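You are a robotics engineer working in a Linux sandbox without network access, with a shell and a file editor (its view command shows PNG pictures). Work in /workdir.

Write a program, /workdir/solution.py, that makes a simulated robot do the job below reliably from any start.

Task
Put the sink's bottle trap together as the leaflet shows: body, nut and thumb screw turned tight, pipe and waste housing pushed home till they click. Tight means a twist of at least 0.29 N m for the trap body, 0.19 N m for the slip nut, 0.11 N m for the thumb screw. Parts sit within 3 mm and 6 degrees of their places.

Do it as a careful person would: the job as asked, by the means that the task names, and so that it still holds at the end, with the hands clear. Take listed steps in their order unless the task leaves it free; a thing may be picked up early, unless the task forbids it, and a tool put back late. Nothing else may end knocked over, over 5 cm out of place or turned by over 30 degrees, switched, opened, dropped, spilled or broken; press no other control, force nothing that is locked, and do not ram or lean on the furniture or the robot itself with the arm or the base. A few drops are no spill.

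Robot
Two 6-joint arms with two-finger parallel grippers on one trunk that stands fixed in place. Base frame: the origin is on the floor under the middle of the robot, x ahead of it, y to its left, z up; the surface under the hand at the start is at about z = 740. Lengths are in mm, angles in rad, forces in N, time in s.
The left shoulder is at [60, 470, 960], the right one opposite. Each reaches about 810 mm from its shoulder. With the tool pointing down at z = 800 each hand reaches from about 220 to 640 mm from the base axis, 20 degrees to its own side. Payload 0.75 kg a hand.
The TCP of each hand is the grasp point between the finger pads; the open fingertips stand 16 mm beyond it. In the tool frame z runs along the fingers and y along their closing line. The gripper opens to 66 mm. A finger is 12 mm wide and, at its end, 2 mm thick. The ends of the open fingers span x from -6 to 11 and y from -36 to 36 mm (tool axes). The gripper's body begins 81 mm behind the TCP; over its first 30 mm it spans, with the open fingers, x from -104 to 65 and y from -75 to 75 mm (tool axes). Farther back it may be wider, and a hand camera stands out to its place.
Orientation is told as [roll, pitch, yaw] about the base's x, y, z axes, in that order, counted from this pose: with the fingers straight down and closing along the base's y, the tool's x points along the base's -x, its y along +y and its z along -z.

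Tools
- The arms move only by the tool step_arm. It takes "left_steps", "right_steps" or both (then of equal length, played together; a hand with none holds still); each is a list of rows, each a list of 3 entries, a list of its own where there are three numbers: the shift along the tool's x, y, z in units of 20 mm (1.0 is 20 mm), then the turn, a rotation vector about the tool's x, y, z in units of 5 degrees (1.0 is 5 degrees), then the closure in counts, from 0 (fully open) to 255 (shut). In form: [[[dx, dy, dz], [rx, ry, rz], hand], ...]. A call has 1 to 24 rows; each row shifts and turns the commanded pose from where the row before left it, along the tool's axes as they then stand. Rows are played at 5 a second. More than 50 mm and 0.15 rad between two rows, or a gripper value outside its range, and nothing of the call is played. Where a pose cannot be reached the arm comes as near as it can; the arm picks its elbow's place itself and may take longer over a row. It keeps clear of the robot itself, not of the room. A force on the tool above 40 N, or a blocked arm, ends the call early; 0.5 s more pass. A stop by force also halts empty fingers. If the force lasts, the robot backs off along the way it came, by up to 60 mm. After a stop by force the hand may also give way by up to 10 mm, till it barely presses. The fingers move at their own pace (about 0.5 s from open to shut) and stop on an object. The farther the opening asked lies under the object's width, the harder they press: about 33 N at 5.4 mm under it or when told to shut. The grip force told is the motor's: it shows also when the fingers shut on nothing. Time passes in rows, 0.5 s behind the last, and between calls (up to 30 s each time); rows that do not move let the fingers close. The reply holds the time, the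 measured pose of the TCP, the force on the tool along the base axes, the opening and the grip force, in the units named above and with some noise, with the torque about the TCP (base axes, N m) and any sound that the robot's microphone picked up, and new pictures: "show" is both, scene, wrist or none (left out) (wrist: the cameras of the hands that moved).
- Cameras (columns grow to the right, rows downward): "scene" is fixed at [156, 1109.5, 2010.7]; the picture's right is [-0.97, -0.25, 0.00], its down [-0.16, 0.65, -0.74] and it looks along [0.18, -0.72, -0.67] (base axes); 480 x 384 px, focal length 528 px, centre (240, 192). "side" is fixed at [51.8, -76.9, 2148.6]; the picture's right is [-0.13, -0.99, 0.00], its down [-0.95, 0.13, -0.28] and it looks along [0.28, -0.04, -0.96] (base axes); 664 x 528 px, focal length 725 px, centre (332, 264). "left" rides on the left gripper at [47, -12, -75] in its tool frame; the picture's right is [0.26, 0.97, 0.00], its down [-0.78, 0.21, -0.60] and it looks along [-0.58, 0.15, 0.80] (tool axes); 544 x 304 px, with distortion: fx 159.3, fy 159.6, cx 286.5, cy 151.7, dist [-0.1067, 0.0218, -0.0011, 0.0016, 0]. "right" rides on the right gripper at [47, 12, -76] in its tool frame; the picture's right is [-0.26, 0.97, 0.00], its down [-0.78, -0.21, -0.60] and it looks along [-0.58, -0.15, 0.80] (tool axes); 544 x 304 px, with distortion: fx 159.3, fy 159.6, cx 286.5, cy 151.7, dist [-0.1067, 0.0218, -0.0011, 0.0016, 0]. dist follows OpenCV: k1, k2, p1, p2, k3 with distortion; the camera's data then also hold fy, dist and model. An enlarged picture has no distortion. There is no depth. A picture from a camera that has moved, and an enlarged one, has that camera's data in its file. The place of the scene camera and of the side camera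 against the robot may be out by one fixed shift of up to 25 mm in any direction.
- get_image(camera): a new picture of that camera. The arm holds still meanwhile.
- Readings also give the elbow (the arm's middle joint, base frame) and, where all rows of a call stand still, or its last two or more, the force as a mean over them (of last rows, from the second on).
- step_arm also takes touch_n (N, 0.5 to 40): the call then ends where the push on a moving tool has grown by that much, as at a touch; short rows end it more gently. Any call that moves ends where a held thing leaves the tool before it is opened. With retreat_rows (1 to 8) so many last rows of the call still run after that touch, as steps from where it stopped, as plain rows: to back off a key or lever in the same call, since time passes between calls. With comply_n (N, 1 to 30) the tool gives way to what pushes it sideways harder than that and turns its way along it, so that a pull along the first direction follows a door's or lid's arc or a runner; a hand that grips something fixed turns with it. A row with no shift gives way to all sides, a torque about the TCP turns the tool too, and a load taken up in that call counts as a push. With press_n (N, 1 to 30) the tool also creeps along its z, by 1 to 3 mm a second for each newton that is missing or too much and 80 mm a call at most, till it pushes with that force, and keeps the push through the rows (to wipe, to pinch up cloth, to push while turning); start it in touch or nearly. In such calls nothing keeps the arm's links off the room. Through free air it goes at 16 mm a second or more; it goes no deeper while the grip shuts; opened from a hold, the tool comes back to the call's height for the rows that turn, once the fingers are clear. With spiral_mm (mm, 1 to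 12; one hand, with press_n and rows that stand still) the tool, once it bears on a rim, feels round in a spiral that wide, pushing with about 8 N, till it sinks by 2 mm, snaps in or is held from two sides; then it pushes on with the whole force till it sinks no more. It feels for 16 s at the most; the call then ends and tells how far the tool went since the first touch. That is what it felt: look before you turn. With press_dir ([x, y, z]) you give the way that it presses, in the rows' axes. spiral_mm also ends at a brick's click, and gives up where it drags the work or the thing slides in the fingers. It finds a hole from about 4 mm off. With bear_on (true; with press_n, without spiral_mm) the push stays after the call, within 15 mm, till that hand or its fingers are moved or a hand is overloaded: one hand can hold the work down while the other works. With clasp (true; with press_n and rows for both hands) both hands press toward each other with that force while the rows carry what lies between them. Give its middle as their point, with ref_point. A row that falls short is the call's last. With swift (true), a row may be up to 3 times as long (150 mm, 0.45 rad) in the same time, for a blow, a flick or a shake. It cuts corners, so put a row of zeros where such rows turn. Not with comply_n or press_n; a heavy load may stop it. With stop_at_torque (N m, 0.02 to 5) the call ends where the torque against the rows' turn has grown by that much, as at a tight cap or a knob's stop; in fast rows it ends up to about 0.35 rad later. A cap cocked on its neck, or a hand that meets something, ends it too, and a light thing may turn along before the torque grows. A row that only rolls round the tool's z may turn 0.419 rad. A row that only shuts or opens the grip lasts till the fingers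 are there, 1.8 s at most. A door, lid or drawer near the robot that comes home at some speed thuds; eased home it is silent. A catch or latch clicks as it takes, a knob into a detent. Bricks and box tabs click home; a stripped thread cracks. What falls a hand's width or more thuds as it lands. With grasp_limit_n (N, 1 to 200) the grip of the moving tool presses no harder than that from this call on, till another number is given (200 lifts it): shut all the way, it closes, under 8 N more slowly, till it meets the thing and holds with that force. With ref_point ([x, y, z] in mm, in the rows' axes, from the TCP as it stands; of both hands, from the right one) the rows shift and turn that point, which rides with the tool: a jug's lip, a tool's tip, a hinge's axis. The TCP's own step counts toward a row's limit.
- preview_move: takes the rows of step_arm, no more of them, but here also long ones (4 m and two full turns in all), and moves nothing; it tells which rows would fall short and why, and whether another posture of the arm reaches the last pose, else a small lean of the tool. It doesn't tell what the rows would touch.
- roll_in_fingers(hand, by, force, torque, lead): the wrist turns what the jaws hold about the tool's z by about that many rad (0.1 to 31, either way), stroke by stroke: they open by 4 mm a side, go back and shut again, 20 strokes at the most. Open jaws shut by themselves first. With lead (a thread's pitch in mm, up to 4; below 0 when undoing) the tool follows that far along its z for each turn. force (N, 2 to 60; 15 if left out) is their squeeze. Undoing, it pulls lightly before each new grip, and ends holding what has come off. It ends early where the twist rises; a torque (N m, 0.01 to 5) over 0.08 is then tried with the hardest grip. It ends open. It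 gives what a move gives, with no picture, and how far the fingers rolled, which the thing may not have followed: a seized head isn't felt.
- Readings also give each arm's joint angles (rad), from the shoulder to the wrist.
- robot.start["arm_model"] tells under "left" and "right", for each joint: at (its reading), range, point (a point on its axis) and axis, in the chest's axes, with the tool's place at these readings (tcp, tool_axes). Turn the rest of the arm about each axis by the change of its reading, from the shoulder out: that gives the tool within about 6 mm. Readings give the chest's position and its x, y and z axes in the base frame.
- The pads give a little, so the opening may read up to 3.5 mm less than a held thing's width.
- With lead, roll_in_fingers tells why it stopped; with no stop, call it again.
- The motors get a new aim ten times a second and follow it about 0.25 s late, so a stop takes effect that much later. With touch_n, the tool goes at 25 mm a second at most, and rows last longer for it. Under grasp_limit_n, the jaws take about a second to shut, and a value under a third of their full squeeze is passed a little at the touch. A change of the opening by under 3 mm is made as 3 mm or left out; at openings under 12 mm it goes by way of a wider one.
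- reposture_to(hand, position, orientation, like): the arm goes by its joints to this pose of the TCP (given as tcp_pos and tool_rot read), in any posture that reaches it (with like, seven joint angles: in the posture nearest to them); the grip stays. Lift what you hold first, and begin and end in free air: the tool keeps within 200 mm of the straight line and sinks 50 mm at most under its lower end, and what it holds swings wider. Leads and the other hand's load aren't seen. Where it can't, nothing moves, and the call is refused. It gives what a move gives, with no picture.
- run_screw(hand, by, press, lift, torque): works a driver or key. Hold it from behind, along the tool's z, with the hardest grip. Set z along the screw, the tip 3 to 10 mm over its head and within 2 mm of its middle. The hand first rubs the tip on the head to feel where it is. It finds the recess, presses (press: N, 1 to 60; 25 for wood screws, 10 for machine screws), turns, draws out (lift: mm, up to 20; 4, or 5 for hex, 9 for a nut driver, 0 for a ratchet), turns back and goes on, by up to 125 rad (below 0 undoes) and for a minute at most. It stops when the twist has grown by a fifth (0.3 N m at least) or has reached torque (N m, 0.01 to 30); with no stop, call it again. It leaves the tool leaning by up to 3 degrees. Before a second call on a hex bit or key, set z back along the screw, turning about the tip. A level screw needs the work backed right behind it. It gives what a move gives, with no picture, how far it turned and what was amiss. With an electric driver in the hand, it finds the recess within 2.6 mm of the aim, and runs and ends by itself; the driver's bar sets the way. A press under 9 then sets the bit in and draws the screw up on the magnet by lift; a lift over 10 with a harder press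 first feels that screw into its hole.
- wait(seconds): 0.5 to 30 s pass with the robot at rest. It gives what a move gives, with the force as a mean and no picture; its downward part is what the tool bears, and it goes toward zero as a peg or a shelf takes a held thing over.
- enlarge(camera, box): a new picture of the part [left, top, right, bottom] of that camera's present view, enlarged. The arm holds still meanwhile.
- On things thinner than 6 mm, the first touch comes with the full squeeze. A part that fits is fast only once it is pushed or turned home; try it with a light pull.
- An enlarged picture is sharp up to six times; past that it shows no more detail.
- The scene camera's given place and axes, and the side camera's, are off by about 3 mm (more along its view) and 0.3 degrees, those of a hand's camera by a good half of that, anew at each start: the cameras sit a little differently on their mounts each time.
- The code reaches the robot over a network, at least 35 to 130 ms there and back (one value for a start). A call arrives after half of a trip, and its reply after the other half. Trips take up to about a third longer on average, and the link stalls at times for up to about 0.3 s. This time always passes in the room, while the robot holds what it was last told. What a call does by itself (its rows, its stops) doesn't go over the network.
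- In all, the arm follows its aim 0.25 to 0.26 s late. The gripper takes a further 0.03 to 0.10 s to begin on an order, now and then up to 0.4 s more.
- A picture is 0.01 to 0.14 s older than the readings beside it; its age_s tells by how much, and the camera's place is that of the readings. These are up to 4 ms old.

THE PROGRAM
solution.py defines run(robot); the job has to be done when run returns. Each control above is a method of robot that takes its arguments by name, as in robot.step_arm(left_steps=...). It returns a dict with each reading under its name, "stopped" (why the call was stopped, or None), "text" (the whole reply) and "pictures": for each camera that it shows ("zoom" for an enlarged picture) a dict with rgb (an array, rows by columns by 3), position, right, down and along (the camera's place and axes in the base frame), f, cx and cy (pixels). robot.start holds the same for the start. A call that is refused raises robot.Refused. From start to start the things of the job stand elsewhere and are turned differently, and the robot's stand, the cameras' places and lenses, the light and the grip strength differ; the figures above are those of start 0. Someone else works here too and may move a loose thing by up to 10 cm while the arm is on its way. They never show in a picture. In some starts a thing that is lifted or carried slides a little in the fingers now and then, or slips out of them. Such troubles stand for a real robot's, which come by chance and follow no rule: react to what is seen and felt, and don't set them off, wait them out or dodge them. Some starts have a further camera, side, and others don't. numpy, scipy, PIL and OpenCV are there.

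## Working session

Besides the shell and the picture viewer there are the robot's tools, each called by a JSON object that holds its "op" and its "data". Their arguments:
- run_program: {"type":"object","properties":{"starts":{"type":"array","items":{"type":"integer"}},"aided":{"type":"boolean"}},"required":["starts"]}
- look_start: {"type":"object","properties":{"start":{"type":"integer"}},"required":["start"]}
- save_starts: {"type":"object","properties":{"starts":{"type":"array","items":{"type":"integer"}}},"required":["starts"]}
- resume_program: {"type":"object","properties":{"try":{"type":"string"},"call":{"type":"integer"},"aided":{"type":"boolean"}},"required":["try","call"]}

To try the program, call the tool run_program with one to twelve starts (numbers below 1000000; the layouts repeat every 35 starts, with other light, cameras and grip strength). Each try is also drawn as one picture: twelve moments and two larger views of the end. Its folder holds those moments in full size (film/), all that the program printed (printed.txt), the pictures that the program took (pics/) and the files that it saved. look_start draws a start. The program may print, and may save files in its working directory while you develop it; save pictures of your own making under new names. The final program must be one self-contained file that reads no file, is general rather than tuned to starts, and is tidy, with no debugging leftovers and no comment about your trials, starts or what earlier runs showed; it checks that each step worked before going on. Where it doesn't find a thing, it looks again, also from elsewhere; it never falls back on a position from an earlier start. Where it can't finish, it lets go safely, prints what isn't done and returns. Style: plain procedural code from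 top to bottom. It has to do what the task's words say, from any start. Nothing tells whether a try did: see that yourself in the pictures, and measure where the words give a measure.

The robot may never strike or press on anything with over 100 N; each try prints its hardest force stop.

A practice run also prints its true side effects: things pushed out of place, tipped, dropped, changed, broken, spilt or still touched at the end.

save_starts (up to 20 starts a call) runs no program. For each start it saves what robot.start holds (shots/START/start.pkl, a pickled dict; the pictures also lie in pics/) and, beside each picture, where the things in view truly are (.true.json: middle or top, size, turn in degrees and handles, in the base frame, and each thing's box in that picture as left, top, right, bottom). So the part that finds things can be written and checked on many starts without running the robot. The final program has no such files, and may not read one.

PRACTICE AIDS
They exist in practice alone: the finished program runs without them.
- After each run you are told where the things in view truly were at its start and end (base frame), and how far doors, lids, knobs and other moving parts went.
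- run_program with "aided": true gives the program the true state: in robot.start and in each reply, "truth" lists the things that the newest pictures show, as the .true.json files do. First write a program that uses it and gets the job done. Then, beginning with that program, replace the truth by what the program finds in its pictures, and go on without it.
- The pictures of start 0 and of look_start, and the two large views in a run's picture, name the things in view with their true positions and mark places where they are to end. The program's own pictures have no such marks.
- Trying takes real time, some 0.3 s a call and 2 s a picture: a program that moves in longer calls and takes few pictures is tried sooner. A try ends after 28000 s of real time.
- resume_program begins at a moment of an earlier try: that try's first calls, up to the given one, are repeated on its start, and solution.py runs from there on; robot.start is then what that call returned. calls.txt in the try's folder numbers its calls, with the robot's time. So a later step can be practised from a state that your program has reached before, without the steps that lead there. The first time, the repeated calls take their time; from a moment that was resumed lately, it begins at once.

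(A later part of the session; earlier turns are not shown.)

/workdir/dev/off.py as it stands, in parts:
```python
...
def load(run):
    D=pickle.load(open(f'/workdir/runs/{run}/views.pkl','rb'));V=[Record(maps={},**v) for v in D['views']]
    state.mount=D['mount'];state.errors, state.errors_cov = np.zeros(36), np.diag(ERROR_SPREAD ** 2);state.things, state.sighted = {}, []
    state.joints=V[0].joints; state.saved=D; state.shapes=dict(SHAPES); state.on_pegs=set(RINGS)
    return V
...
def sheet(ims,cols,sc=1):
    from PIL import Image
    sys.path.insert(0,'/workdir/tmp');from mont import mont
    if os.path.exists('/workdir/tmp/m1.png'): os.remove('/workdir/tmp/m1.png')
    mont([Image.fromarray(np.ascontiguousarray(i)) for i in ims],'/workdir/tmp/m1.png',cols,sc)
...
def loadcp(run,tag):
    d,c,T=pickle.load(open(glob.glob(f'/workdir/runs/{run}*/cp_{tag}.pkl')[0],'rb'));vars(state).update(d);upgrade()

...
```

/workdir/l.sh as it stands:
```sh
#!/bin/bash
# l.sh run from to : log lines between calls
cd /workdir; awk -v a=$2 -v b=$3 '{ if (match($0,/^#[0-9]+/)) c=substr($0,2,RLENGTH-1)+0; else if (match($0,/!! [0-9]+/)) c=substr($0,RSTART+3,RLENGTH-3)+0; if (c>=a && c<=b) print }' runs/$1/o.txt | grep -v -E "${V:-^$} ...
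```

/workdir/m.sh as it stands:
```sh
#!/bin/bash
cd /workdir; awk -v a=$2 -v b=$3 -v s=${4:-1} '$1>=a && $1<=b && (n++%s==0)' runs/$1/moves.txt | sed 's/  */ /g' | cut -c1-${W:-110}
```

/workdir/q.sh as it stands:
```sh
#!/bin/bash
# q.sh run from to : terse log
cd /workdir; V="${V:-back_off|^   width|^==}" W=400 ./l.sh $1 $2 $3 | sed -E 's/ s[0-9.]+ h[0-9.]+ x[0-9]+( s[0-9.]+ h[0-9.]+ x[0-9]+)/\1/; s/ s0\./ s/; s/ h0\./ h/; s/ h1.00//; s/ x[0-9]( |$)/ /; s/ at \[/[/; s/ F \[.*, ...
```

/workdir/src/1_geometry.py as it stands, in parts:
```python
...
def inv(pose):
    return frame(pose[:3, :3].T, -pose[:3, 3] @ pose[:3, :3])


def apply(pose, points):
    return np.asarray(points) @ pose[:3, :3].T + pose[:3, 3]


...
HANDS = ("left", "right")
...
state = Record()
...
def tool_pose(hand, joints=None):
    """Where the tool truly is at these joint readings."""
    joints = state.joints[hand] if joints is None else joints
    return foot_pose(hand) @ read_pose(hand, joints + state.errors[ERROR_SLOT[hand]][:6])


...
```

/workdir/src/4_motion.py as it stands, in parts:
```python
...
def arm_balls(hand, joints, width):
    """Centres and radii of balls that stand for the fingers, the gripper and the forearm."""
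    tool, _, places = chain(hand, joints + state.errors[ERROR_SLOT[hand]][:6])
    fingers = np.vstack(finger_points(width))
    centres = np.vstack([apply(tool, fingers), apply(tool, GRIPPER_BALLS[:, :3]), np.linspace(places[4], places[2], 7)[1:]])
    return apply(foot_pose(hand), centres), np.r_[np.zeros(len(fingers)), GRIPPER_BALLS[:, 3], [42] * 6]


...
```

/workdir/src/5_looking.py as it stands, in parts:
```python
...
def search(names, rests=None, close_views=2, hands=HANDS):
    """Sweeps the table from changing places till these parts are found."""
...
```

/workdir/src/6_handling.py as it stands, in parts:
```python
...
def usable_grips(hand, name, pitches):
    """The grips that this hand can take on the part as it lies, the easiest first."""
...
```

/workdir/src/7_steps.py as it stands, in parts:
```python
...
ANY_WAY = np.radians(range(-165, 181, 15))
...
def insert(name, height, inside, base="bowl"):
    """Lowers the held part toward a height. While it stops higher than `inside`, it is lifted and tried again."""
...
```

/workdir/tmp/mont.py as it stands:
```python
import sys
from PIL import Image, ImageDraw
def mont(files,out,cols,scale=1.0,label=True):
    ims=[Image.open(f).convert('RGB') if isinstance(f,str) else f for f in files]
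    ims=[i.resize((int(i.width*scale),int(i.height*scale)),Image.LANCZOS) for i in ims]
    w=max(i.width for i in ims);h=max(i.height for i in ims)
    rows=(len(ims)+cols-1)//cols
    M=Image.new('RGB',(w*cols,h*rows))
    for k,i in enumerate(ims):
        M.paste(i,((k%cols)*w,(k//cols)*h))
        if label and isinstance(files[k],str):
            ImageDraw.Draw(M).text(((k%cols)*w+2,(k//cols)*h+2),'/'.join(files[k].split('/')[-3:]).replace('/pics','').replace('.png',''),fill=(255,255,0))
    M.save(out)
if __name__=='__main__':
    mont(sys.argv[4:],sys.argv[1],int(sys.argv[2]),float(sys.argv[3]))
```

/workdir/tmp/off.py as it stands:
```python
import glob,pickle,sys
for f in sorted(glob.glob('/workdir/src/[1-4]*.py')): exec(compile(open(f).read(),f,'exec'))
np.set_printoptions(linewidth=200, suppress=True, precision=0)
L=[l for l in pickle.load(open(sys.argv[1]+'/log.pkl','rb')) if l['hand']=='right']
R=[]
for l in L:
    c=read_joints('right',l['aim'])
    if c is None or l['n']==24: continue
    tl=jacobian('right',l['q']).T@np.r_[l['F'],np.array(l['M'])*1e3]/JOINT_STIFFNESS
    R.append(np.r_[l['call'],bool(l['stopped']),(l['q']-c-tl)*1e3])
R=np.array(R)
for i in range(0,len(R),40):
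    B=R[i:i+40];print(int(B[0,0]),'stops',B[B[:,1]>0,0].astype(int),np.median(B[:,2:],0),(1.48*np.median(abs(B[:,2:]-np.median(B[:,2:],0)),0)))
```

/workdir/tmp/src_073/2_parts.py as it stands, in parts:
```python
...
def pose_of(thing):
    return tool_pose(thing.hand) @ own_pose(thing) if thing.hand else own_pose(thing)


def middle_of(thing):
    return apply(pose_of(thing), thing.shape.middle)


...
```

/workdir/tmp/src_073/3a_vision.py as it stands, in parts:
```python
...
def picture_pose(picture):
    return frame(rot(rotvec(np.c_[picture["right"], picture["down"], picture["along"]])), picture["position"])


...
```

```bash
cd /workdir && cat tmp/sv.py; python tmp/sv.py runs/076_start8 '^(491|493|539|541) ' 2 1; ./m.sh 076_start8 478 489; ./m.sh 076_start8 268 290
```

```text
import pickle,sys,re,os
from PIL import Image,ImageDraw
sys.path.insert(0,'/workdir/tmp')
from mont import mont
if os.path.exists('/workdir/tmp/m1.png'): os.remove('/workdir/tmp/m1.png')
V=pickle.load(open(sys.argv[1]+'/views.pkl','rb'))['views'];ims=[]
for i,v in enumerate(V):
    v['tag']=' '.join(v['tag'])
    if re.search(sys.argv[2],f"#{v['call']} {v['tag']}"):
        im=Image.open(f"{sys.argv[1]}/v{v['call']}.png");d=ImageDraw.Draw(im)
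        if len(sys.argv)<6:
            for u in v.get('dots',[]): d.point([tuple(x) for x in u],fill=(0,255,0))
        d.text((2,2),f"{v['call']} {v['hand'][0]} {v['tag']}",fill=(255,255,0));ims.append(im)
mont(ims,'/workdir/tmp/m1.png',int(sys.argv[3]),float(sys.argv[4]))
478 r 1 r466.1 t585.9 z821.0 F 1 0 2.2 Mz -0.1 w 3.2 33.3 q6 0.01 lag 4 -15 2 -5 -3 11 
479 r 1 r466.5 t585.2 z818.7 F 2 0 3.0 Mz -0.04 w 3.2 32.9 q6 0.01 lag 3 -16 2 -4 -4 10 
480 r 1 r465.7 t585.1 z816.8 F 1 1 2.3 Mz -0.07 w 3.2 33.3 q6 0.01 lag 3 -17 3 -4 -3 10 
481 r 1 r465.1 t585.2 z813.4 F -3 2 2.2 Mz -0.02 w 3.2 32.9 q6 0.01 lag 3 -14 3 -4 -1 10 
482 r 1 r464.0 t590.2 z812.7 F 1 -0 1.6 Mz -0.03 w 3.2 33.3 q6 0.01 lag -7 -14 1 -7 -6 9 
483 r 3 r463.1 t591.3 z812.1 F -0 0 2.7 Mz -0.03 w 13.1 0.0 q6 0.00 lag -6 -12 1 -5 -2 7 grasp_limit_n=200 
484 r 1 r463.4 t591.6 z812.4 F -2 0 -2.7 Mz -0.1 w 13.1 0.0 q6 0.00 lag -6 5 11 -4 -5 7 
485 r 1 r463.7 t591.2 z813.4 F 1 -0 -2.9 Mz -0.02 w 13.1 0.1 q6 0.00 lag -6 9 7 -5 0 7 
486 r 1 r464.6 t591.8 z814.8 F 4 -0 -3.5 Mz -0.06 w 13.1 0.1 q6 0.00 lag -5 12 7 -4 -1 4 
487 r 1 r465.2 t592.1 z820.5 F 5 -1 -3.5 Mz -0.03 w 13.1 0.0 q6 0.00 lag -4 10 7 -3 -7 4 
488 r 1 r465.5 t592.0 z826.4 F 9 -1 -3.8 Mz -0.09 w 13.1 0.1 q6 0.00 lag -3 10 2 -2 -7 5 
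489 r 5 r461.2 t591.5 z873.9 F 1 0 -4.2 Mz 0.05 w 13.1 0.2 q6 0.00 lag -1 8 19 1 -7 -9 
268 l 1 r446.8 t-416.8 z773.1 F -2 0 2.8 Mz 0.07 w 66.0 0.0 q6 0.69 lag -6 -6 -13 -8 15 3 
269 l 3 r447.3 t-416.3 z772.4 F -4 -1 2.9 Mz 0.02 w 56.1 3.9 q6 0.69 lag -6 -5 -12 -6 10 5 grasp_limit_n=3 
270 l 3 r447.1 t-415.8 z772.4 F -2 1 3.2 Mz -0.02 w 55.9 8.4 q6 0.69 lag -6 -4 -13 -3 12 5 grasp_limit_n=9 
271 l 1 r446.5 t-416.1 z772.6 F 0 -1 -2.5 Mz -0.07 w 55.9 9.4 q6 0.69 lag -5 14 -11 -5 12 5 
272 l 1 r446.4 t-416.1 z772.8 F 4 0 -4.3 Mz 0.07 w 55.9 8.4 q6 0.69 lag -5 18 -10 -6 12 4 
273 l 1 r449.1 t-416.4 z776.2 F 7 -0 -5.0 Mz 0.08 w 55.2 10.7 q6 0.69 lag -5 15 -9 -7 5 5 
274 l 1 r448.4 t-415.6 z775.5 F 8 1 -4.2 Mz -0.03 w 55.7 10.7 q6 0.69 lag -5 16 -16 -4 10 3 
275 l 1 r448.3 t-415.5 z775.3 F 9 1 -2.6 Mz -0.1 w 55.7 10.9 q6 0.69 lag -4 16 -18 -4 11 4 
276 l 1 r447.1 t-415.7 z775.2 F 7 -0 -3.7 Mz 0.03 w 55.7 10.4 q6 0.69 lag -3 14 -18 -5 12 4 
277 l 1 r447.2 t-416.0 z775.3 F 7 1 -0.1 Mz 0.03 w 55.7 10.2 q6 0.69 lag -2 12 -20 -6 15 6 
278 l 1 r447.2 t-416.0 z775.1 F 8 -1 0.5 Mz 0.09 w 55.7 11.0 q6 0.69 lag -2 10 -20 -6 14 7 
279 l 1 r447.2 t-416.0 z775.1 F 6 -0 0.6 Mz 0.05 w 55.7 10.4 q6 0.69 lag -1 8 -20 -7 14 8 
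280 l 1 r447.1 t-416.0 z774.9 F 7 0 0.7 Mz 0.02 w 55.7 10.8 q6 0.69 lag -1 6 -18 -7 10 8 
281 l 3 r441.4 t-415.7 z780.9 F 17 -3 -7.0 Mz 0.12 w 55.7 10.3 q6 0.70 lag -20 20 -32 -13 -3 4 
282 l 3 r441.3 t-415.7 z781.0 F -0 0 -0.6 Mz 0.02 w 65.5 0.0 q6 0.71 lag -20 20 -33 -14 -1 6 grasp_limit_n=200
283 l 1 r434.5 t-408.6 z780.6 F 7 -0 -3.8 Mz -0.06 w 65.5 0.1 q6 0.71 lag -8 21 -16 -10 8 6 
284 l 1 r431.9 t-408.2 z782.3 F 1 -0 -4.9 Mz -0.08 w 65.5 0.0 q6 0.71 lag -3 22 -6 -9 10 8 
285 l 1 r436.5 t-408.2 z787.1 F -1 1 -3.9 Mz -0.09 w 65.5 0.0 q6 0.70 lag 1 17 -5 -9 11 8 
286 l 1 r438.3 t-409.9 z789.7 F -0 1 -4.0 Mz -0.1 w 65.5 0.0 q6 0.69 lag 6 17 -2 -9 10 9 
287 l 1 r441.9 t-414.9 z793.7 F -2 0 -3.1 Mz -0.06 w 65.5 0.1 q6 0.69 lag 5 18 -7 -9 12 10 
288 l 1 r442.1 t-415.1 z794.0 F 2 0 -4.0 Mz -0.09 w 65.5 0.0 q6 0.69 lag 7 21 -8 -9 12 10 
289 l 1 r441.9 t-416.2 z794.3 F 2 1 -4.7 Mz -0.07 w 65.5 0.0 q6 0.68 lag 6 22 -9 -9 10 10 
290 l 5 r440.8 t-417.8 z844.3 F 1 0 -4.3 Mz -0.07 w 65.5 0.0 q6 0.68 lag 5 22 -3 -5 8 5 Traceback (most recent call last):
  File "/workdir/tmp/sv.py", line 14, in <module>
    mont(ims,'/workdir/tmp/m1.png',int(sys.argv[3]),float(sys.argv[4]))
    ~~~~^^^^^^^^^^^^^^^^^^^^^^^^^^^^^^^^^^^^^^^^^^^^^^^^^^^^^^^^^^^^^^^
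  File "/workdir/tmp/mont.py", line 6, in mont
    w=max(i.width for i in ims);h=max(i.height for i in ims)
ValueError: max() iterable argument is empty
```

```bash
cd /workdir && python tmp/sv.py runs/076_start8 '^#(491|493|539|541) ' 2 1; cat > tmp/p15.py <<'E'
import sys;sys.path.insert(0,'dev')
from off import *
for tag in('survey','nut'):
    loadcp('076_start15',tag)
    print(tag,state.board[:3,3],state.leaflet_x,state.leaflet_y,getattr(state,'site',0))
    print(*[f'{n} {middle_of(t).round()}' for n,t in state.things.items()],pose_of(state.things['pipe'])[:3,2])
    for h in HANDS:
        G=usable_grips(h,'pipe',ANY_WAY);print(h,len(G),[(g.rank,round(g.cost,1)) for g in G[:6]])
E
timeout 500 python tmp/p15.py; python - <<'E'
import json,glob
for f in glob.glob('/workdir/shots/15/pics/*scene*.true.json'):
    for t in json.load(open(f)):
        if t['name'] in('trap leaflet','inlet pipe','trap board'): print(t)
E
```

```text
survey [498.84  -8.67 752.  ] 688.8358868893758 -88.66903628562295 0
washer [430. 209. 765.] gasket [ 444. -141.  764.] seal [433. 118. 763.] body [640. 127. 780.] nut [446. 307. 762.] strainer [ 582. -323.  758.] pipe [640. -22. 770.] bowl [502.   6. 774.] screw [ 652. -241.  765.] housing [ 354. -271.  772.] seal peg [433. 119. 758.] washer peg [430. 209. 758.] gasket peg [ 444. -141.  758.] block [ 502. -319.  760.] [ 0.72 -0.69  0.03]
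left 0 []
right 0 []
nut [498.84  -8.67 752.  ] 688.8358868893758 -88.66903628562295 [ 374.6  -148.99  752.  ]
gasket [ 486. -236.  754.] strainer [ 582. -323.  758.] pipe [641. -22. 771.] bowl [ 369. -150.  811.] screw [ 653. -242.  765.] housing [ 355. -271.  771.] seal peg [433. 119. 758.] washer peg [430. 209. 758.] gasket peg [ 444. -141.  758.] block [ 502. -319.  760.] [ 0.73 -0.69  0.04]
left 0 []
right 0 []Traceback (most recent call last):
  File "<stdin>", line 4, in <module>
TypeError: string indices must be integers, not 'str'
```

View /workdir/tmp/m1.png

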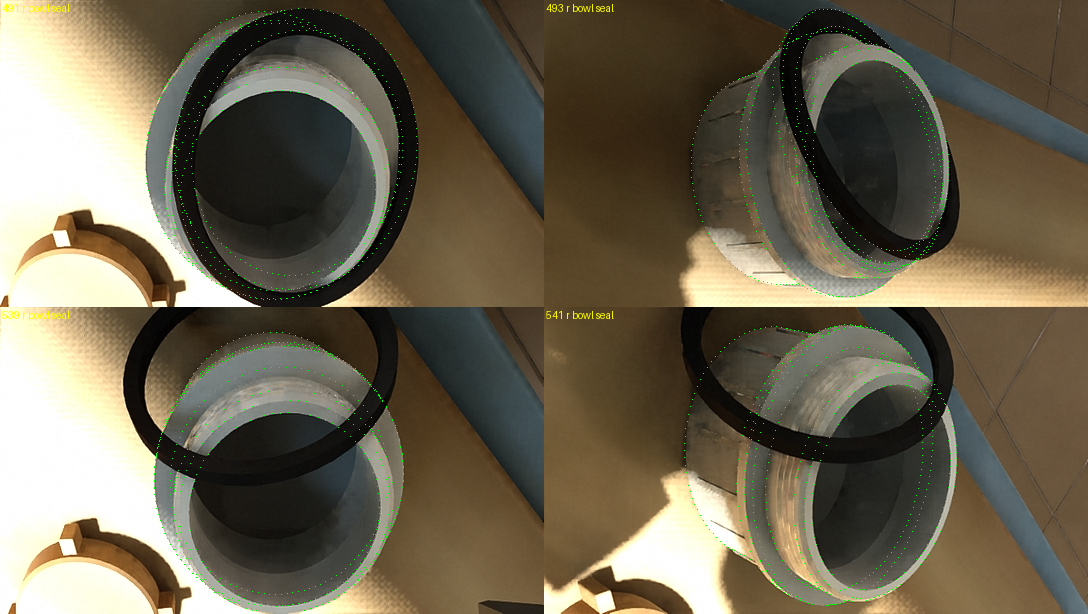

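```bash
cd /workdir && grep -H -E '!!.*(force|block)' runs/076_*/o.txt | cut -c6-150; grep -H -E 'TROUBLE.*stopped' runs/076_*/o.txt | cut -c6-200
```

```text
076_start10/o.txt:   !! 1129 stopped in row 16 (right hand): the force on the tool passed its limit at 40 N (the readings are from after the stop
076_start16/o.txt:   !! 751 stopped in row 24 (right hand): the arm was blocked (hand on something outside)
076_start19/o.txt:   !! 1234 stopped in row 16 (right hand): the force on the tool passed its limit at 48 N (the readings are from after the stop
076_start19/o.txt:   !! 1262 stopped in row 6 (right hand): the force on the tool passed its limit at 40 N (the readings are from after the stop)
076_start19/o.txt:   !! 1312 stopped in row 16 (right hand): the force on the tool passed its limit at 40 N (the readings are from after the stop
076_start19/o.txt:   !! 1362 stopped in row 17 (right hand): the force on the tool passed its limit at 51 N (the readings are from after the stop
076_start19/o.txt:   !! 1414 stopped in row 17 (right hand): the force on the tool passed its limit at 51 N (the readings are from after the stop
076_start19/o.txt:   !! 1444 stopped in row 6 (right hand): the force on the tool passed its limit at 40 N (the readings are from after the stop)
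076_start7/o.txt:   !! 1373 stopped in row 8 (right hand): the arm was blocked (hand on something outside)
076_start7/o.txt:   !! 1377 stopped in row 8 (right hand): the force on the tool passed its limit at 41 N (the readings are from after the stop)
076_start7/o.txt:   !! 1382 stopped in row 3 (right hand): the force on the tool passed its limit at 54 N (the readings are from after the stop)
076_start7/o.txt:   !! 1383 stopped in row 3 (right hand): the force on the tool passed its limit at 40 N (the readings are from after the stop)
076_start7/o.txt:   !! 1398 stopped in row 11 (right hand): the arm was blocked
076_start8/o.txt:   !! 1178 stopped in row 6 (right hand): the force on the tool passed its limit at 59 N (the readings are from after the stop)
076_start16/o.txt:#751 TROUBLE the right arm was stopped on its way recover>find_again>search>pick_out>identify>face>travel>follow
076_start19/o.txt:#1234 TROUBLE the right arm was stopped on its way recover>find_again>search>pick_out>identify>face>travel>follow
076_start19/o.txt:#1262 TROUBLE the right arm was stopped on its way recover>search>pick_out>identify>face>travel>follow
076_start19/o.txt:#1312 TROUBLE the right arm was stopped on its way recover>search>pick_out>identify>face>travel>follow
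076_start19/o.txt:#1362 TROUBLE the right arm was stopped on its way recover>search>pick_out>identify>face>travel>follow
076_start19/o.txt:#1414 TROUBLE the right arm was stopped on its way recover>search>pick_out>identify>face>travel>follow
076_start7/o.txt:#1373 TROUBLE the right arm was stopped on its way recover>find_again>search>pick_out>identify>face>travel>follow
076_start7/o.txt:#1377 TROUBLE the right arm was stopped on its way screw_on>fetch>prepare>move_part>pick>take>grasp>come_over>travel>follow
076_start7/o.txt:#1398 TROUBLE the right arm was stopped on its way recover>find_again>face>travel>follow
076_start8/o.txt:#1178 TROUBLE the right arm was stopped on its way recover>find_again>search>pick_out>identify>face>travel>follow
```

```bash
cd /workdir && cat > tmp/sup.py <<'E'
import re,glob,sys,numpy as np
D={}
for f in sum([glob.glob(f'runs/{a}_*/o.txt') for a in sys.argv[1:]],[]):
    for l in open(f):
        if 'TROUBLE' in l and re.search('start(7|8|10|16|19|13|2|11)/',f): break
        m=re.search(r'sight ok( new)? (.*?) (\w+) at \[',l)
        if m:
            s=re.findall(r's([\d.]+) h',m[2]);s=float(s[-1] if m[1] else s[0])
            D.setdefault(m[3]+(' held' if 'in hand' in l else ''),[]).append(s)
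for k in sorted(D): print(k,len(D[k]),np.sort(D[k])[:7],np.percentile(D[k],[10,50]))
E
python tmp/sup.py 073 076
```

```text
block 22 [0.71 0.77 0.78 0.79 0.83 0.83 0.83] [0.781 0.84 ]
body 210 [0.69 0.7  0.7  0.71 0.72 0.72 0.72] [0.75 0.78]
body held 119 [0.64 0.64 0.66 0.68 0.68 0.68 0.68] [0.71 0.77]
bowl 671 [0.61 0.61 0.62 0.62 0.63 0.63 0.63] [0.71 0.77]
bowl held 58 [0.58 0.6  0.62 0.64 0.65 0.65 0.66] [0.657 0.77 ]
gasket 196 [0.66 0.67 0.67 0.68 0.68 0.68 0.69] [0.72 0.79]
gasket held 20 [0.73 0.75 0.76 0.76 0.77 0.78 0.78] [0.759 0.785]
housing 48 [0.69 0.74 0.76 0.76 0.77 0.77 0.78] [0.77 0.81]
housing held 14 [0.78 0.78 0.78 0.79 0.79 0.8  0.81] [0.78 0.81]
nut 109 [0.7  0.7  0.71 0.72 0.72 0.72 0.75] [0.76 0.82]
nut held 77 [0.76 0.76 0.77 0.78 0.78 0.79 0.79] [0.79 0.81]
pipe 84 [0.76 0.76 0.77 0.77 0.77 0.77 0.77] [0.77 0.81]
pipe held 32 [0.63 0.63 0.63 0.63 0.65 0.79 0.79] [0.632 0.81 ]
screw 121 [0.57 0.57 0.58 0.58 0.58 0.58 0.59] [0.7  0.79]
screw held 64 [0.59 0.65 0.7  0.71 0.71 0.71 0.72] [0.72 0.79]
seal 230 [0.58 0.59 0.64 0.65 0.65 0.66 0.67] [0.78 0.81]
seal held 54 [0.76 0.76 0.76 0.76 0.77 0.77 0.77] [0.77 0.8 ]
strainer 48 [0.71 0.74 0.76 0.77 0.77 0.79 0.8 ] [0.784 0.83 ]
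strainer held 22 [0.78 0.8  0.8  0.8  0.81 0.81 0.81] [0.8   0.825]
washer 213 [0.66 0.69 0.7  0.75 0.76 0.77 0.77] [0.792 0.83 ]
washer held 38 [0.76 0.77 0.77 0.77 0.77 0.77 0.77] [0.77 0.8 ]
```

```bash
cd /workdir && cat > tmp/hit.py <<'E'
import sys,json;sys.path.insert(0,'dev')
from off import *
for s,calls in((10,[1129]),(16,[751]),(19,[1234,1262,1312,1362]),(7,[1373,1377]),(8,[1178])):
    loadcp(f'076_start{s}','survey');L=pickle.load(open(f'runs/076_start{s}/log.pkl','rb'))
    for c in calls:
        i=[k for k,l in enumerate(L) if l['call']==c][0];l=L[i];P=tool_pose('right',l['q']);B,r=arm_balls('right',l['q'],66)
        print(s,c,'tcp',P[:3,3].round(),'z',P[:3,2].round(1),'x',P[:3,0].round(1),'q',l['q'].round(1),'F',l['F'],'lo',(B-r[:,None]).min(0).round(),'hi',(B+r[:,None]).max(0).round(),'from',tool_pose('right',L[i-1]['q'])[:3,3].round())
    T=pickle.load(open(f'runs/076_start{s}/cp_survey.pkl','rb'))[2];print('  ',{k:T['leaflet'][k] for k in('centre','size','foot_top_z') if k in T['leaflet']},state.board[:2,3].round())
E
timeout 500 python tmp/hit.py
```

```text
10 1129 tcp [ 659. -515.  877.] z [ 0.1  0.1 -1. ] x [-1.   0.1 -0.1] q [-0.1  0.9  0.7  0.1  1.3 -0.1] F [20.  -2.  -0.9] lo [ 292. -598.  858.] hi [ 755. -442. 1137.] from [ 404. -248.  885.]
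   {'centre': [836.0, 327.0, 873.0], 'size': [420.0, 193.0, 265.0], 'foot_top_z': [740.0, 1005.0]} [495.  78.]
16 751 tcp [ 650. -562.  895.] z [ 0.2  0.1 -1. ] x [-1.   0.2 -0.2] q [-0.2  0.9  0.8  0.1  1.3  0. ] F [1.1 0.2 0.3] lo [ 280. -646.  875.] hi [ 741. -477. 1152.] from [ 328. -106. 1065.]
   {'centre': [761.0, 293.0, 873.0], 'size': [420.0, 193.0, 265.0], 'foot_top_z': [740.0, 1005.0]} [469.  12.]
19 1234 tcp [ 600. -589.  912.] z [ 0.1  0.  -1. ] x [-1.   0.2 -0.1] q [-0.2  0.7  1.   0.   1.4 -0.1] F [0.2 1.8 5.2] lo [ 247. -671.  893.] hi [ 696. -485. 1196.] from [ 279. -444. 1111.]
19 1262 tcp [ 601. -624.  916.] z [ 0.1 -0.  -1. ] x [-1.   0.2 -0.2] q [-0.3  0.7  1.  -0.   1.3 -0.1] F [ 1.5 -0.8  2.3] lo [ 244. -700.  899.] hi [ 694. -493. 1196.] from [ 600. -622.  914.]
19 1312 tcp [ 611. -564.  906.] z [ 0.1  0.  -1. ] x [-1.   0.2 -0.1] q [-0.2  0.7  1.  -0.   1.3 -0.1] F [ 3.6 -0.4  0.3] lo [ 253. -643.  888.] hi [ 707. -471. 1192.] from [ 435. -239. 1061.]
19 1362 tcp [ 614. -564.  904.] z [ 0.1  0.  -1. ] x [-1.   0.2 -0.1] q [-0.2  0.7  1.   0.   1.3 -0.1] F [2.7 1.  2.5] lo [ 253. -645.  885.] hi [ 707. -473. 1192.] from [ 435. -240. 1064.]
   {'centre': [787.0, 218.0, 873.0], 'size': [420.0, 193.0, 265.0], 'foot_top_z': [740.0, 1005.0]} [453.  50.]
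7 1373 tcp [ 596. -587.  872.] z [ 0.3  0.3 -0.9] x [-0.9  0.5 -0.1] q [-0.3  0.7  1.2  0.4  1.1 -0.1] F [-10.    4.8   0.2] lo [ 237. -691.  843.] hi [ 670. -506. 1202.] from [ 599. -627.  883.]
7 1377 tcp [ 576. -654.  859.] z [ 0.1  0.  -1. ] x [-1.   0.  -0.1] q [-0.4  0.7  1.1  0.   1.2 -0.4] F [-0.2  0.2  4.4] lo [ 248. -736.  840.] hi [ 677. -516. 1185.] from [ 596. -588.  872.]
   {'centre': [784.0, 209.0, 873.0], 'size': [420.0, 193.0, 265.0], 'foot_top_z': [740.0, 1005.0]} [450. -15.]
8 1178 tcp [ 523. -594.  894.] z [ 0.1  0.  -1. ] x [-1.   0.2 -0.1] q [-0.3  0.4  1.5  0.2  1.1 -0.1] F [-8.8  2.8  1.1] lo [ 191. -677.  875.] hi [ 618. -480. 1249.] from [ 483. -580.  894.]
   {'centre': [815.0, 288.0, 873.0], 'size': [420.0, 193.0, 265.0], 'foot_top_z': [740.0, 1005.0]} [444.  33.]
```

View /workdir/runs/076_start19/film.png

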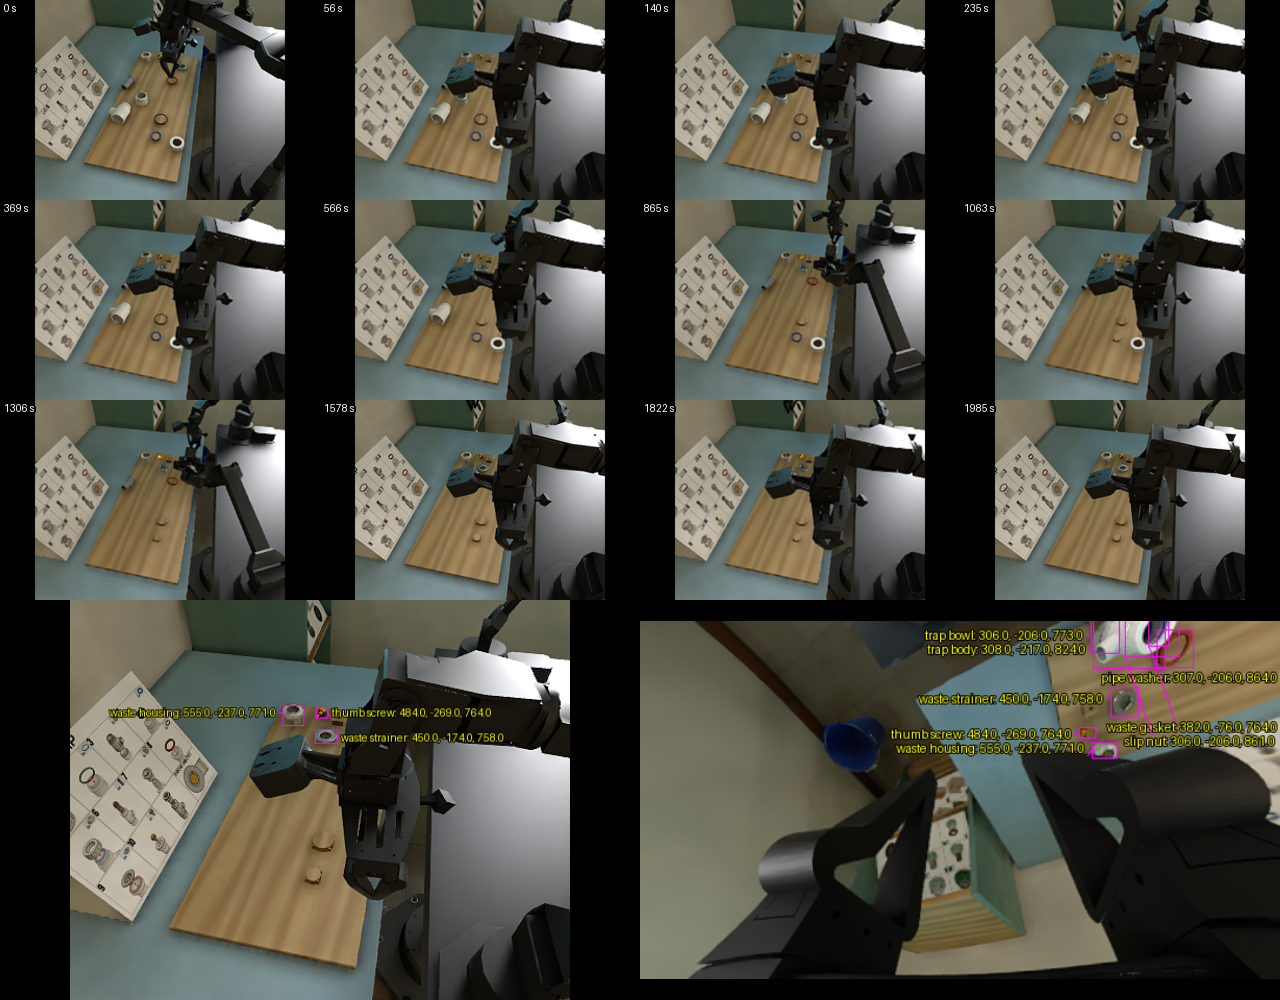

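```bash
cd /workdir && cat > tmp/room.py <<'E'
import sys,json;sys.path.insert(0,'dev')
from off import *
ims=[]
for s in range(20):
    S=pickle.load(open(f'shots/{s}/start.pkl','rb'))
    if 'side' not in S['pictures']: continue
    c=S['pictures']['side'];im=np.array(c['rgb']).astype(np.uint8).copy()
    J=json.load(open(glob.glob(f'shots/{s}/pics/*scene*.true.json')[0]));J=J if isinstance(J,list) else [v for v in J.values() if isinstance(v,list)][0]
    b=np.array([t for t in J if t['name']=='trap board'][0]['centre'])
    def px(P): d=apply(inv(picture_pose(c)),P);return tuple((c['f']*d[:2]/d[2]+[c['cx'],c['cy']]).astype(int).tolist())
    for dy in(-600,600):
        for z,col in((740,(255,0,0)),(1000,(255,255,0))): cv2.line(im,px([250,b[1]+dy,z]),px([800,b[1]+dy,z]),col,2)
    cv2.putText(im,str(s),(5,30),0,1,(255,255,0),2);ims.append(im)
print(len(ims));sheet(ims[:12],4,.5)
E
timeout 500 python tmp/room.py
```

```text
20
```

View /workdir/tmp/m1.png

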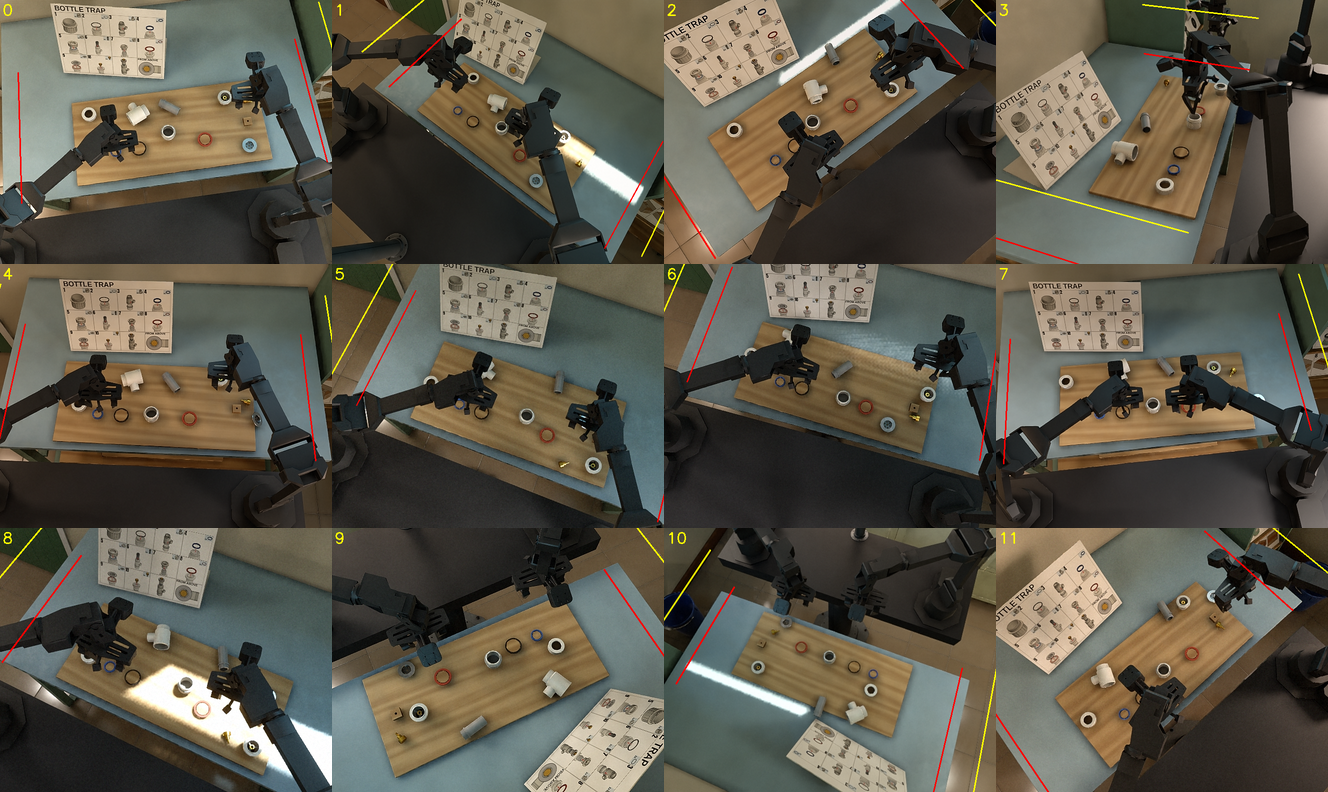

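```bash
cd /workdir; grep -H 'left the tool' runs/07[36]_*/o.txt | cut -c6-90; ./q.sh 076_start4 636 690 | cut -c1-150; ./m.sh 076_start4 650 658; ./q.sh 076_start4 1570 1790 | cut -c1-150
```

```text
073_start1/o.txt:   !! 324 stopped in row 3 (left hand): the held thing left the tool
073_start1/o.txt:   !! 800 stopped in row 2 (left hand): the held thing left the tool
073_start11/o.txt:   !! 223 stopped in row 3 (left hand): the held thing left the too
073_start17/o.txt:   !! 196 stopped in row 3 (left hand): the held thing left the too
073_start17/o.txt:   !! 1113 stopped in row 1 (left hand): the held thing left the to
073_start17/o.txt:   !! 1971 stopped in row 3 (right hand): the held thing left the t
073_start17/o.txt:   !! 2196 stopped in row 3 (right hand): the held thing left the t
073_start17/o.txt:   !! 2236 stopped in row 3 (right hand): the held thing left the t
073_start17/o.txt:   !! 2276 stopped in row 3 (right hand): the held thing left the t
073_start17/o.txt:   !! 2314 stopped in row 3 (right hand): the held thing left the t
073_start3/o.txt:   !! 189 stopped in row 3 (left hand): the held thing left the tool
073_start3/o.txt:   !! 1675 stops so far: 1, the hardest at 68 N stopped in row 3 (ri
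073_start5/o.txt:   !! 220 stopped in row 3 (left hand): the held thing left the tool
076_start10/o.txt:   !! 631 stopped in row 4 (right hand): the held thing left the to
076_start12/o.txt:   !! 189 stopped in row 1 (right hand): the held thing left the to
076_start12/o.txt:   !! 1353 stopped in row 1 (right hand): the held thing left the t
076_start15/o.txt:   !! 118 stopped in row 1 (right hand): the held thing left the to
076_start15/o.txt:   !! 377 stopped in row 3 (left hand): the held thing left the too
076_start16/o.txt:   !! 193 stopped in row 1 (left hand): the held thing left the too
076_start4/o.txt:   !! 657 stopped in row 1 (right hand): the held thing left the too
076_start4/o.txt:   !! 1349 stopped in row 3 (right hand): the held thing left the to
076_start4/o.txt:   !! 1386 stopped in row 3 (right hand): the held thing left the to
076_start4/o.txt:   !! 1421 stopped in row 1 (right hand): the held thing left the to
076_start4/o.txt:   !! 1461 stopped in row 3 (right hand): the held thing left the to
076_start4/o.txt:   !! 1499 stopped in row 3 (right hand): the held thing left the to
076_start4/o.txt:   !! 1664 stopped in row 1 (right hand): the held thing left the to
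076_start5/o.txt:   !! 245 stopped in row 3 (left hand): the held thing left the tool
076_start5/o.txt:   !! 1391 stopped in row 3 (right hand): the held thing left the to
076_start7/o.txt:   !! 123 stopped in row 1 (right hand): the held thing left the too
076_start7/o.txt:   !! 124 stopped in row 3 (right hand): the held thing left the too
076_start7/o.txt:   !! 288 stopped in row 3 (left hand): the held thing left the tool
076_start8/o.txt:   !! 120 stopped in row 1 (right hand): the held thing left the too
076_start8/o.txt:   !! 367 stopped in row 3 (left hand): the held thing left the tool
#640 r s85 h85 washer[311.7 -11.1 752.1]t0.8
#646 r steer 6 rad -0.6 tan 0.2 z 0.4 F3.0
#647 r s85 h78 washer[311.7 -11.1 751.9]t0.8
#654 r steer 7 rad -1.0 tan 0.3 z 0.1 F2.5
 !! 657 stopped in row 1 (right hand): the held thing left the tool
 T washer [312, -12, 755]t0 z [752, 758] bowl [313, -100, 773] tilt 0 z [752, 795]
#671 r FAIL s53 x39 washer[308.9 -15.7 815.5]t0.9
#673 r FAIL s37 washer[308.9 -15.7 815.5]t0.9
#681 r s85 washer[311.2 -13.9 750.5]t0.8
#681 identify [310. -14. 753.] {'washer'}
#681 PICK washer right w 4.1 wall 18.45t0 slant -0.00 cost 0.19
#686 r s85 h82 washer[310.9 -13.9 751.4]t0.4
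650 r 1 r523.8 t608.4 z780.5 F -1 0 3.1 Mz 0.08 w 13.9 0.0 q6 0.02 lag 0 -11 7 0 0 -27 
651 r 1 r523.3 t608.5 z776.8 F -4 -0 2.4 Mz 0.08 w 13.9 0.0 q6 0.03 lag 1 -10 8 0 2 -26 
652 r 1 r523.6 t608.3 z774.7 F -3 -0 2.3 Mz 0.03 w 13.9 0.0 q6 0.02 lag 1 -10 8 0 1 -26 
653 r 1 r523.7 t608.3 z772.8 F -1 -1 2.8 Mz 0.03 w 13.9 0.1 q6 0.03 lag 1 -11 9 0 -1 -26 
654 r 1 r523.8 t608.5 z771.2 F -2 0 2.5 Mz 0.1 w 13.9 0.0 q6 0.03 lag 1 -11 8 0 0 -26 
655 r 3 r523.8 t608.1 z770.8 F -2 -1 2.3 Mz 0.03 w 2.8 32.9 q6 0.03 lag 1 -10 9 -2 -1 -18 grasp_limit_n=200 
656 r 1 r522.4 t608.3 z771.0 F -4 0 -1.2 Mz 0.04 w 2.8 33.2 q6 0.03 lag 1 5 12 -2 2 -18 
657 r 1 r523.6 t608.3 z773.2 F 2 -0 -0.6 Mz -0.03 w 0.0 24.8 q6 0.03 lag 1 11 3 -2 10 -18 ['stopped in row 1 (
#1571 r FAIL s75 x33 strainer[385.1 -486.5 749.5]t38.8
#1572 r new s76 x28 strainer[384.4 -483.8 749.4]t35.6
#1582 r steer 10 rad -0.4 tan 0.3 z 0.0 F4.0
#1583 r s78 x18 strainer[384.3 -484.2 748.9]t33.0
#1592 r steer 9 rad 0.8 tan -0.3 z -0.2 F4.1
#1602 r s80 h89 strainer[384.8 -484.9 810.3]t23.6 in hand [-1.2 -0.2 23.8] axis [15.6 0.2 -55.1]
#1605 r s74 h39 bowl[304.3 -98.5 752.1]t0.3
#1609 r s80 h90 strainer[303.4 -98.6 957.9]t1.0 in hand [-1.2 -0.2 23.9] axis [15.2 0.5 -55.2]
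#1609 r FAIL s86 h11 bowl[304.3 -98.5 752.1]t0.3
#1620 r steer 10 HIT rad 0.4 tan -0.3 z 2.2 F7.0
#1630 r s75 h68 bowl[304.3 -98.5 753.]t0.1
#1630 r s81 h98 strainer[304. -97.5 926.9]t2.9
#1632 r s78 h76 bowl[304.2 -98.5 752.5]t0.1
#1632 r s84 h80 strainer[303.9 -97.5 927.]t2.4
#1632 SEAT strainer seat [-0.5 -0.9 174.5]t2.4 bowl [304.2 -98.5 752.5]
#1633 PICK screw right w 24 wall 0t35 slant 0.00 cost 0.96
#1637 r new s79 screw[449. -430.7 763.6]t89.9
#1647 r steer 10 rad -0.6 tan 0.2 z -0.3 F3.6
#1648 r s77 screw[449. -430.7 763.7]t89.9
#1655 r steer 7 rad 0.8 tan 0.3 z 0.0 F3.2
#1663 r s73 h69 screw[443.7 -430.1 823.8]t88.6 in hand [-21.6 0.3 28.7] axis [46. -0.1 -34.1]
 !! 1664 stopped in row 1 (right hand): the held thing left the tool
#1664 TROUBLE the screw is not where it was screw_on>fetch>bring_over>peek_at>travel>follow>play><genexpr>>order
 T screw [429, -553, 749]t69 z [731, 767] bowl [306, -95, 773] tilt 0 z [752, 795]
#1668 r FAIL s34 h16 x32 screw[444. -430.4 823.9]t88.6 in hand [-21.6 0.3 28.7] axis [46. -0.1 -34.1]
#1669 r FAIL s46 h31 x20 screw[444. -430.4 823.9]t88.6 in hand [-21.6 0.3 28.7] axis [46. -0.1 -34.1]
#1670 r FAIL s45 h31 x12 screw[444. -430.4 823.9]t88.6 in hand [-21.6 0.3 28.7] axis [46. -0.1 -34.1]
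#1684 r steer 11 rad -0.2 tan 0.2 z 0.4 F2.5
#1696 r FAIL s26 screw[486.6 -321.2 753.8]t53.5
#1698 r FAIL s26 screw[486.6 -321.2 753.8]t53.5
#1706 r s81 screw[421. -574. 740.5]t69.1
#1706 identify [421. -555. 753.] {'screw'}
#1706 PICK screw right w 24 wall 0t24 slant -0.00 cost 0.70
#1709 r s78 screw[420.8 -573.8 740.7]t69.0
#1716 r steer 7 rad -1.0 tan -0.3 z 0.0 F3.8
#1717 r new s79 screw[420.5 -574.1 741.5]t69.4
#1724 r steer 7 rad 0.7 tan -0.3 z -0.0 F3.7
#1734 r s80 h60 screw[417.1 -574. 804.2]t70.3 in hand [-20.6 -0.4 31.7] axis [41.4 0.6 -39.6]
#1736 r s78 h74 x13 block[417.3 -400.8 752.8]t0.0
#1740 r s78 h60 screw[416.7 -401.3 803.3]t0.4 in hand [-20.5 -0.4 31.5] axis [41.4 0.7 -39.6]
#1740 r s77 h27 block[417. -400.9 752.3]t0.0
#1751 r steer 11 rad 0.1 tan 0.1 z 0.3 F3.7
#1761 PICK screw right w 24 wall 0t1 slant 0.00 cost 0.29
#1765 r s81 screw[414.7 -400.2 753.9]t1.1
#1772 r steer 7 rad 0.1 tan 0.3 z 0.0 F2.8
#1773 r s81 screw[414.8 -400.2 753.8]t1.1
#1780 r steer 7 rad 0.2 tan 0.4 z -0.6 F3.6
#1790 r s78 h55 screw[413.3 -398.5 817.8]t1.3 in hand [-0.9 -0.5 39.5] axis [0.1 0.9 -57.3]
```

```bash
cd /workdir && ./m.sh 076_start4 1662 1668; cat > tmp/uns.py <<'E'
import sys,re;sys.path.insert(0,'dev')
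from off import *
for d in sorted(sum([glob.glob(f'runs/{a}_*') for a in sys.argv[1:]],[])):
    M=[l.split() for l in open(d+'/moves.txt')];O=open(d+'/o.txt').read()
    for i,m in enumerate(M):
        if 'grasp_limit_n=9' in m:
            j=next(k for k in range(i+1,len(M)) if 'grasp_limit_n=200' in M[k])
            g=lambda k:np.array([float(M[k][3][1:]),float(M[k][4][1:]),float(M[k][5][1:])])
            s=[x for x in re.findall(r'#(\d+) . sight .* (\w+) at \[.*\] tilt (\S+)',O) if int(x[0])>int(m[0])][0]
            print(d[7:].replace('start',''),m[0],s[1][0],'r%.0f z%.1f'%(g(i)[0],g(i)[2]),'w',m[13],'n',j-i,'pre',*(g(j-2)-g(i)).round(1),'w',M[j-2][13],'end',*(g(j-1)-g(i)).round().astype(int),'F',*M[j-1][7:10],'w',M[j-1][13],'->',s[2])
E
timeout 300 python tmp/uns.py 076
```

```text
1662 r 5 r376.2 t7.7 z834.4 F -1 2 -5.6 Mz 0.0 w 23.2 0.5 q6 -2.16 lag 6 23 13 24 -5 -23 
1664 r 23 r376.4 t7.6 z834.9 F 1 -1 -0.7 Mz -0.01 w 13.0 0.0 q6 -2.16 lag -392 -609 1085 683 -1202 -2266 ['sto
1667 r 1 r376.4 t7.6 z834.9 F 1 -1 0.3 Mz -0.03 w 13.0 0.1 q6 -2.16 lag 0 0 0 0 0 0 
6_10 282 s r458 z772.1 w 55.7 n 9 pre 0.0 0.3 2.7 w 55.4 end -5 0 12 F 18 -5 -8.8 w 55.5 -> 12.8
6_12 185 s r575 z770.1 w 55.5 n 8 pre 0.1 -0.2 0.7 w 49.0 end -16 -10 1 F 11 1 -3.3 w 48.3 -> 15.1
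6_12 1350 g r426 z773.4 w 55.7 n 8 pre 2.2 -0.3 2.6 w 54.8 end -12 10 5 F 6 -0 -3.8 w 55.0 -> 16.2
6_13 169 s r530 z771.6 w 56.4 n 9 pre 2.3 0.3 3.7 w 56.4 end -5 -1 11 F 17 -1 -6.3 w 55.9 -> 19.2
6_15 113 g r505 z771.5 w 55.9 n 13 pre -1.2 0.7 1.5 w 55.9 end -15 7 2 F 17 -0 -1.0 w 55.4 -> 0.3
6_15 157 g r493 z772.1 w 55.6 n 13 pre -1.8 0.6 2.2 w 55.4 end -24 9 -1 F 10 -1 -4.3 w 55.4 -> 25.0
6_15 328 s r511 z770.7 w 55.6 n 11 pre -0.2 0.4 2.4 w 55.4 end -10 0 8 F 18 -3 -7.4 w 55.4 -> 0.5
6_15 371 s r501 z772.2 w 55.6 n 7 pre 0.7 0.4 4.1 w 54.0 end -8 10 13 F 6 -1 -0.2 w 47.7 -> 13.7
6_16 190 s r477 z772.1 w 56.2 n 8 pre 0.3 0.0 1.5 w 47.8 end -14 11 3 F 10 -0 -3.7 w 47.8 -> 18.7
6_19 314 s r442 z772.6 w 56.0 n 9 pre 1.4 0.1 2.6 w 55.6 end -2 0 11 F 18 -5 -7.8 w 55.6 -> 18.7
6_4 169 s r550 z772.1 w 56.1 n 22 pre -0.4 0.2 2.3 w 55.5 end -16 0 2 F 19 -2 -1.6 w 55.5 -> 18.8
6_4 1344 g r398 z772.2 w 56.4 n 6 pre 0.1 -0.9 3.0 w 53.9 end -7 8 13 F 1 1 -1.2 w 49.9 -> 0.5
6_4 1382 g r398 z771.8 w 55.8 n 5 pre -0.2 -0.2 2.2 w 55.5 end -12 7 12 F -1 1 -0.5 w 47.7 -> 2.7
6_4 1416 g r397 z774.0 w 55.5 n 7 pre 1.0 1.7 3.1 w 49.0 end -12 10 8 F 5 0 -3.9 w 50.5 -> 4.0
6_4 1454 g r388 z772.0 w 55.8 n 8 pre -0.8 -0.1 2.3 w 55.8 end -11 9 11 F -2 -0 -0.1 w 48.7 -> 8.0
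6_4 1492 g r381 z770.3 w 55.5 n 8 pre -0.3 0.0 2.2 w 55.2 end -11 17 10 F -2 0 0.8 w 48.7 -> 14.2
6_5 178 s r512 z774.1 w 56.4 n 26 pre -0.7 -0.4 2.6 w 56.4 end -15 0 3 F 16 -1 -3.3 w 56.4 -> 0.6
6_5 239 s r500 z772.8 w 56.4 n 7 pre -0.6 -0.1 2.7 w 56.4 end -10 9 13 F 1 -1 -0.2 w 49.3 -> 13.2
6_5 1343 g r435 z771.9 w 56.4 n 14 pre 0.2 -0.1 1.7 w 56.4 end -12 7 3 F 16 -1 -7.6 w 56.4 -> 0.5
6_5 1383 g r424 z772.8 w 56.1 n 9 pre -0.1 -0.9 2.4 w 55.5 end -11 12 11 F -2 1 -0.3 w 49.3 -> 17.3
6_7 119 g r461 z772.5 w 55.5 n 6 pre 0.6 -1.3 3.4 w 53.2 end -13 -10 8 F 2 1 -0.1 w 48.5 -> 17.3
6_7 283 s r486 z771.0 w 56.4 n 6 pre -0.3 0.0 3.3 w 55.1 end -10 7 12 F 1 1 0.3 w 49.2 -> 15.8
6_8 116 g r492 z772.1 w 55.4 n 6 pre 2.5 -0.7 3.7 w 48.3 end -11 -6 5 F 9 1 -4.2 w 48.3 -> 16.4
6_8 270 s r447 z772.4 w 55.9 n 12 pre 0.0 -0.2 2.5 w 55.7 end -6 0 8 F 17 -3 -7.0 w 55.7 -> 0.7
6_8 312 s r442 z773.4 w 56.4 n 17 pre -1.1 0.2 1.7 w 56.1 end -12 0 6 F 16 -2 -5.8 w 56.4 -> 0.7
6_8 363 s r432 z772.4 w 56.4 n 5 pre 0.5 -0.2 2.3 w 55.2 end -8 8 12 F -1 -0 -0.6 w 47.8 -> 16.7
```

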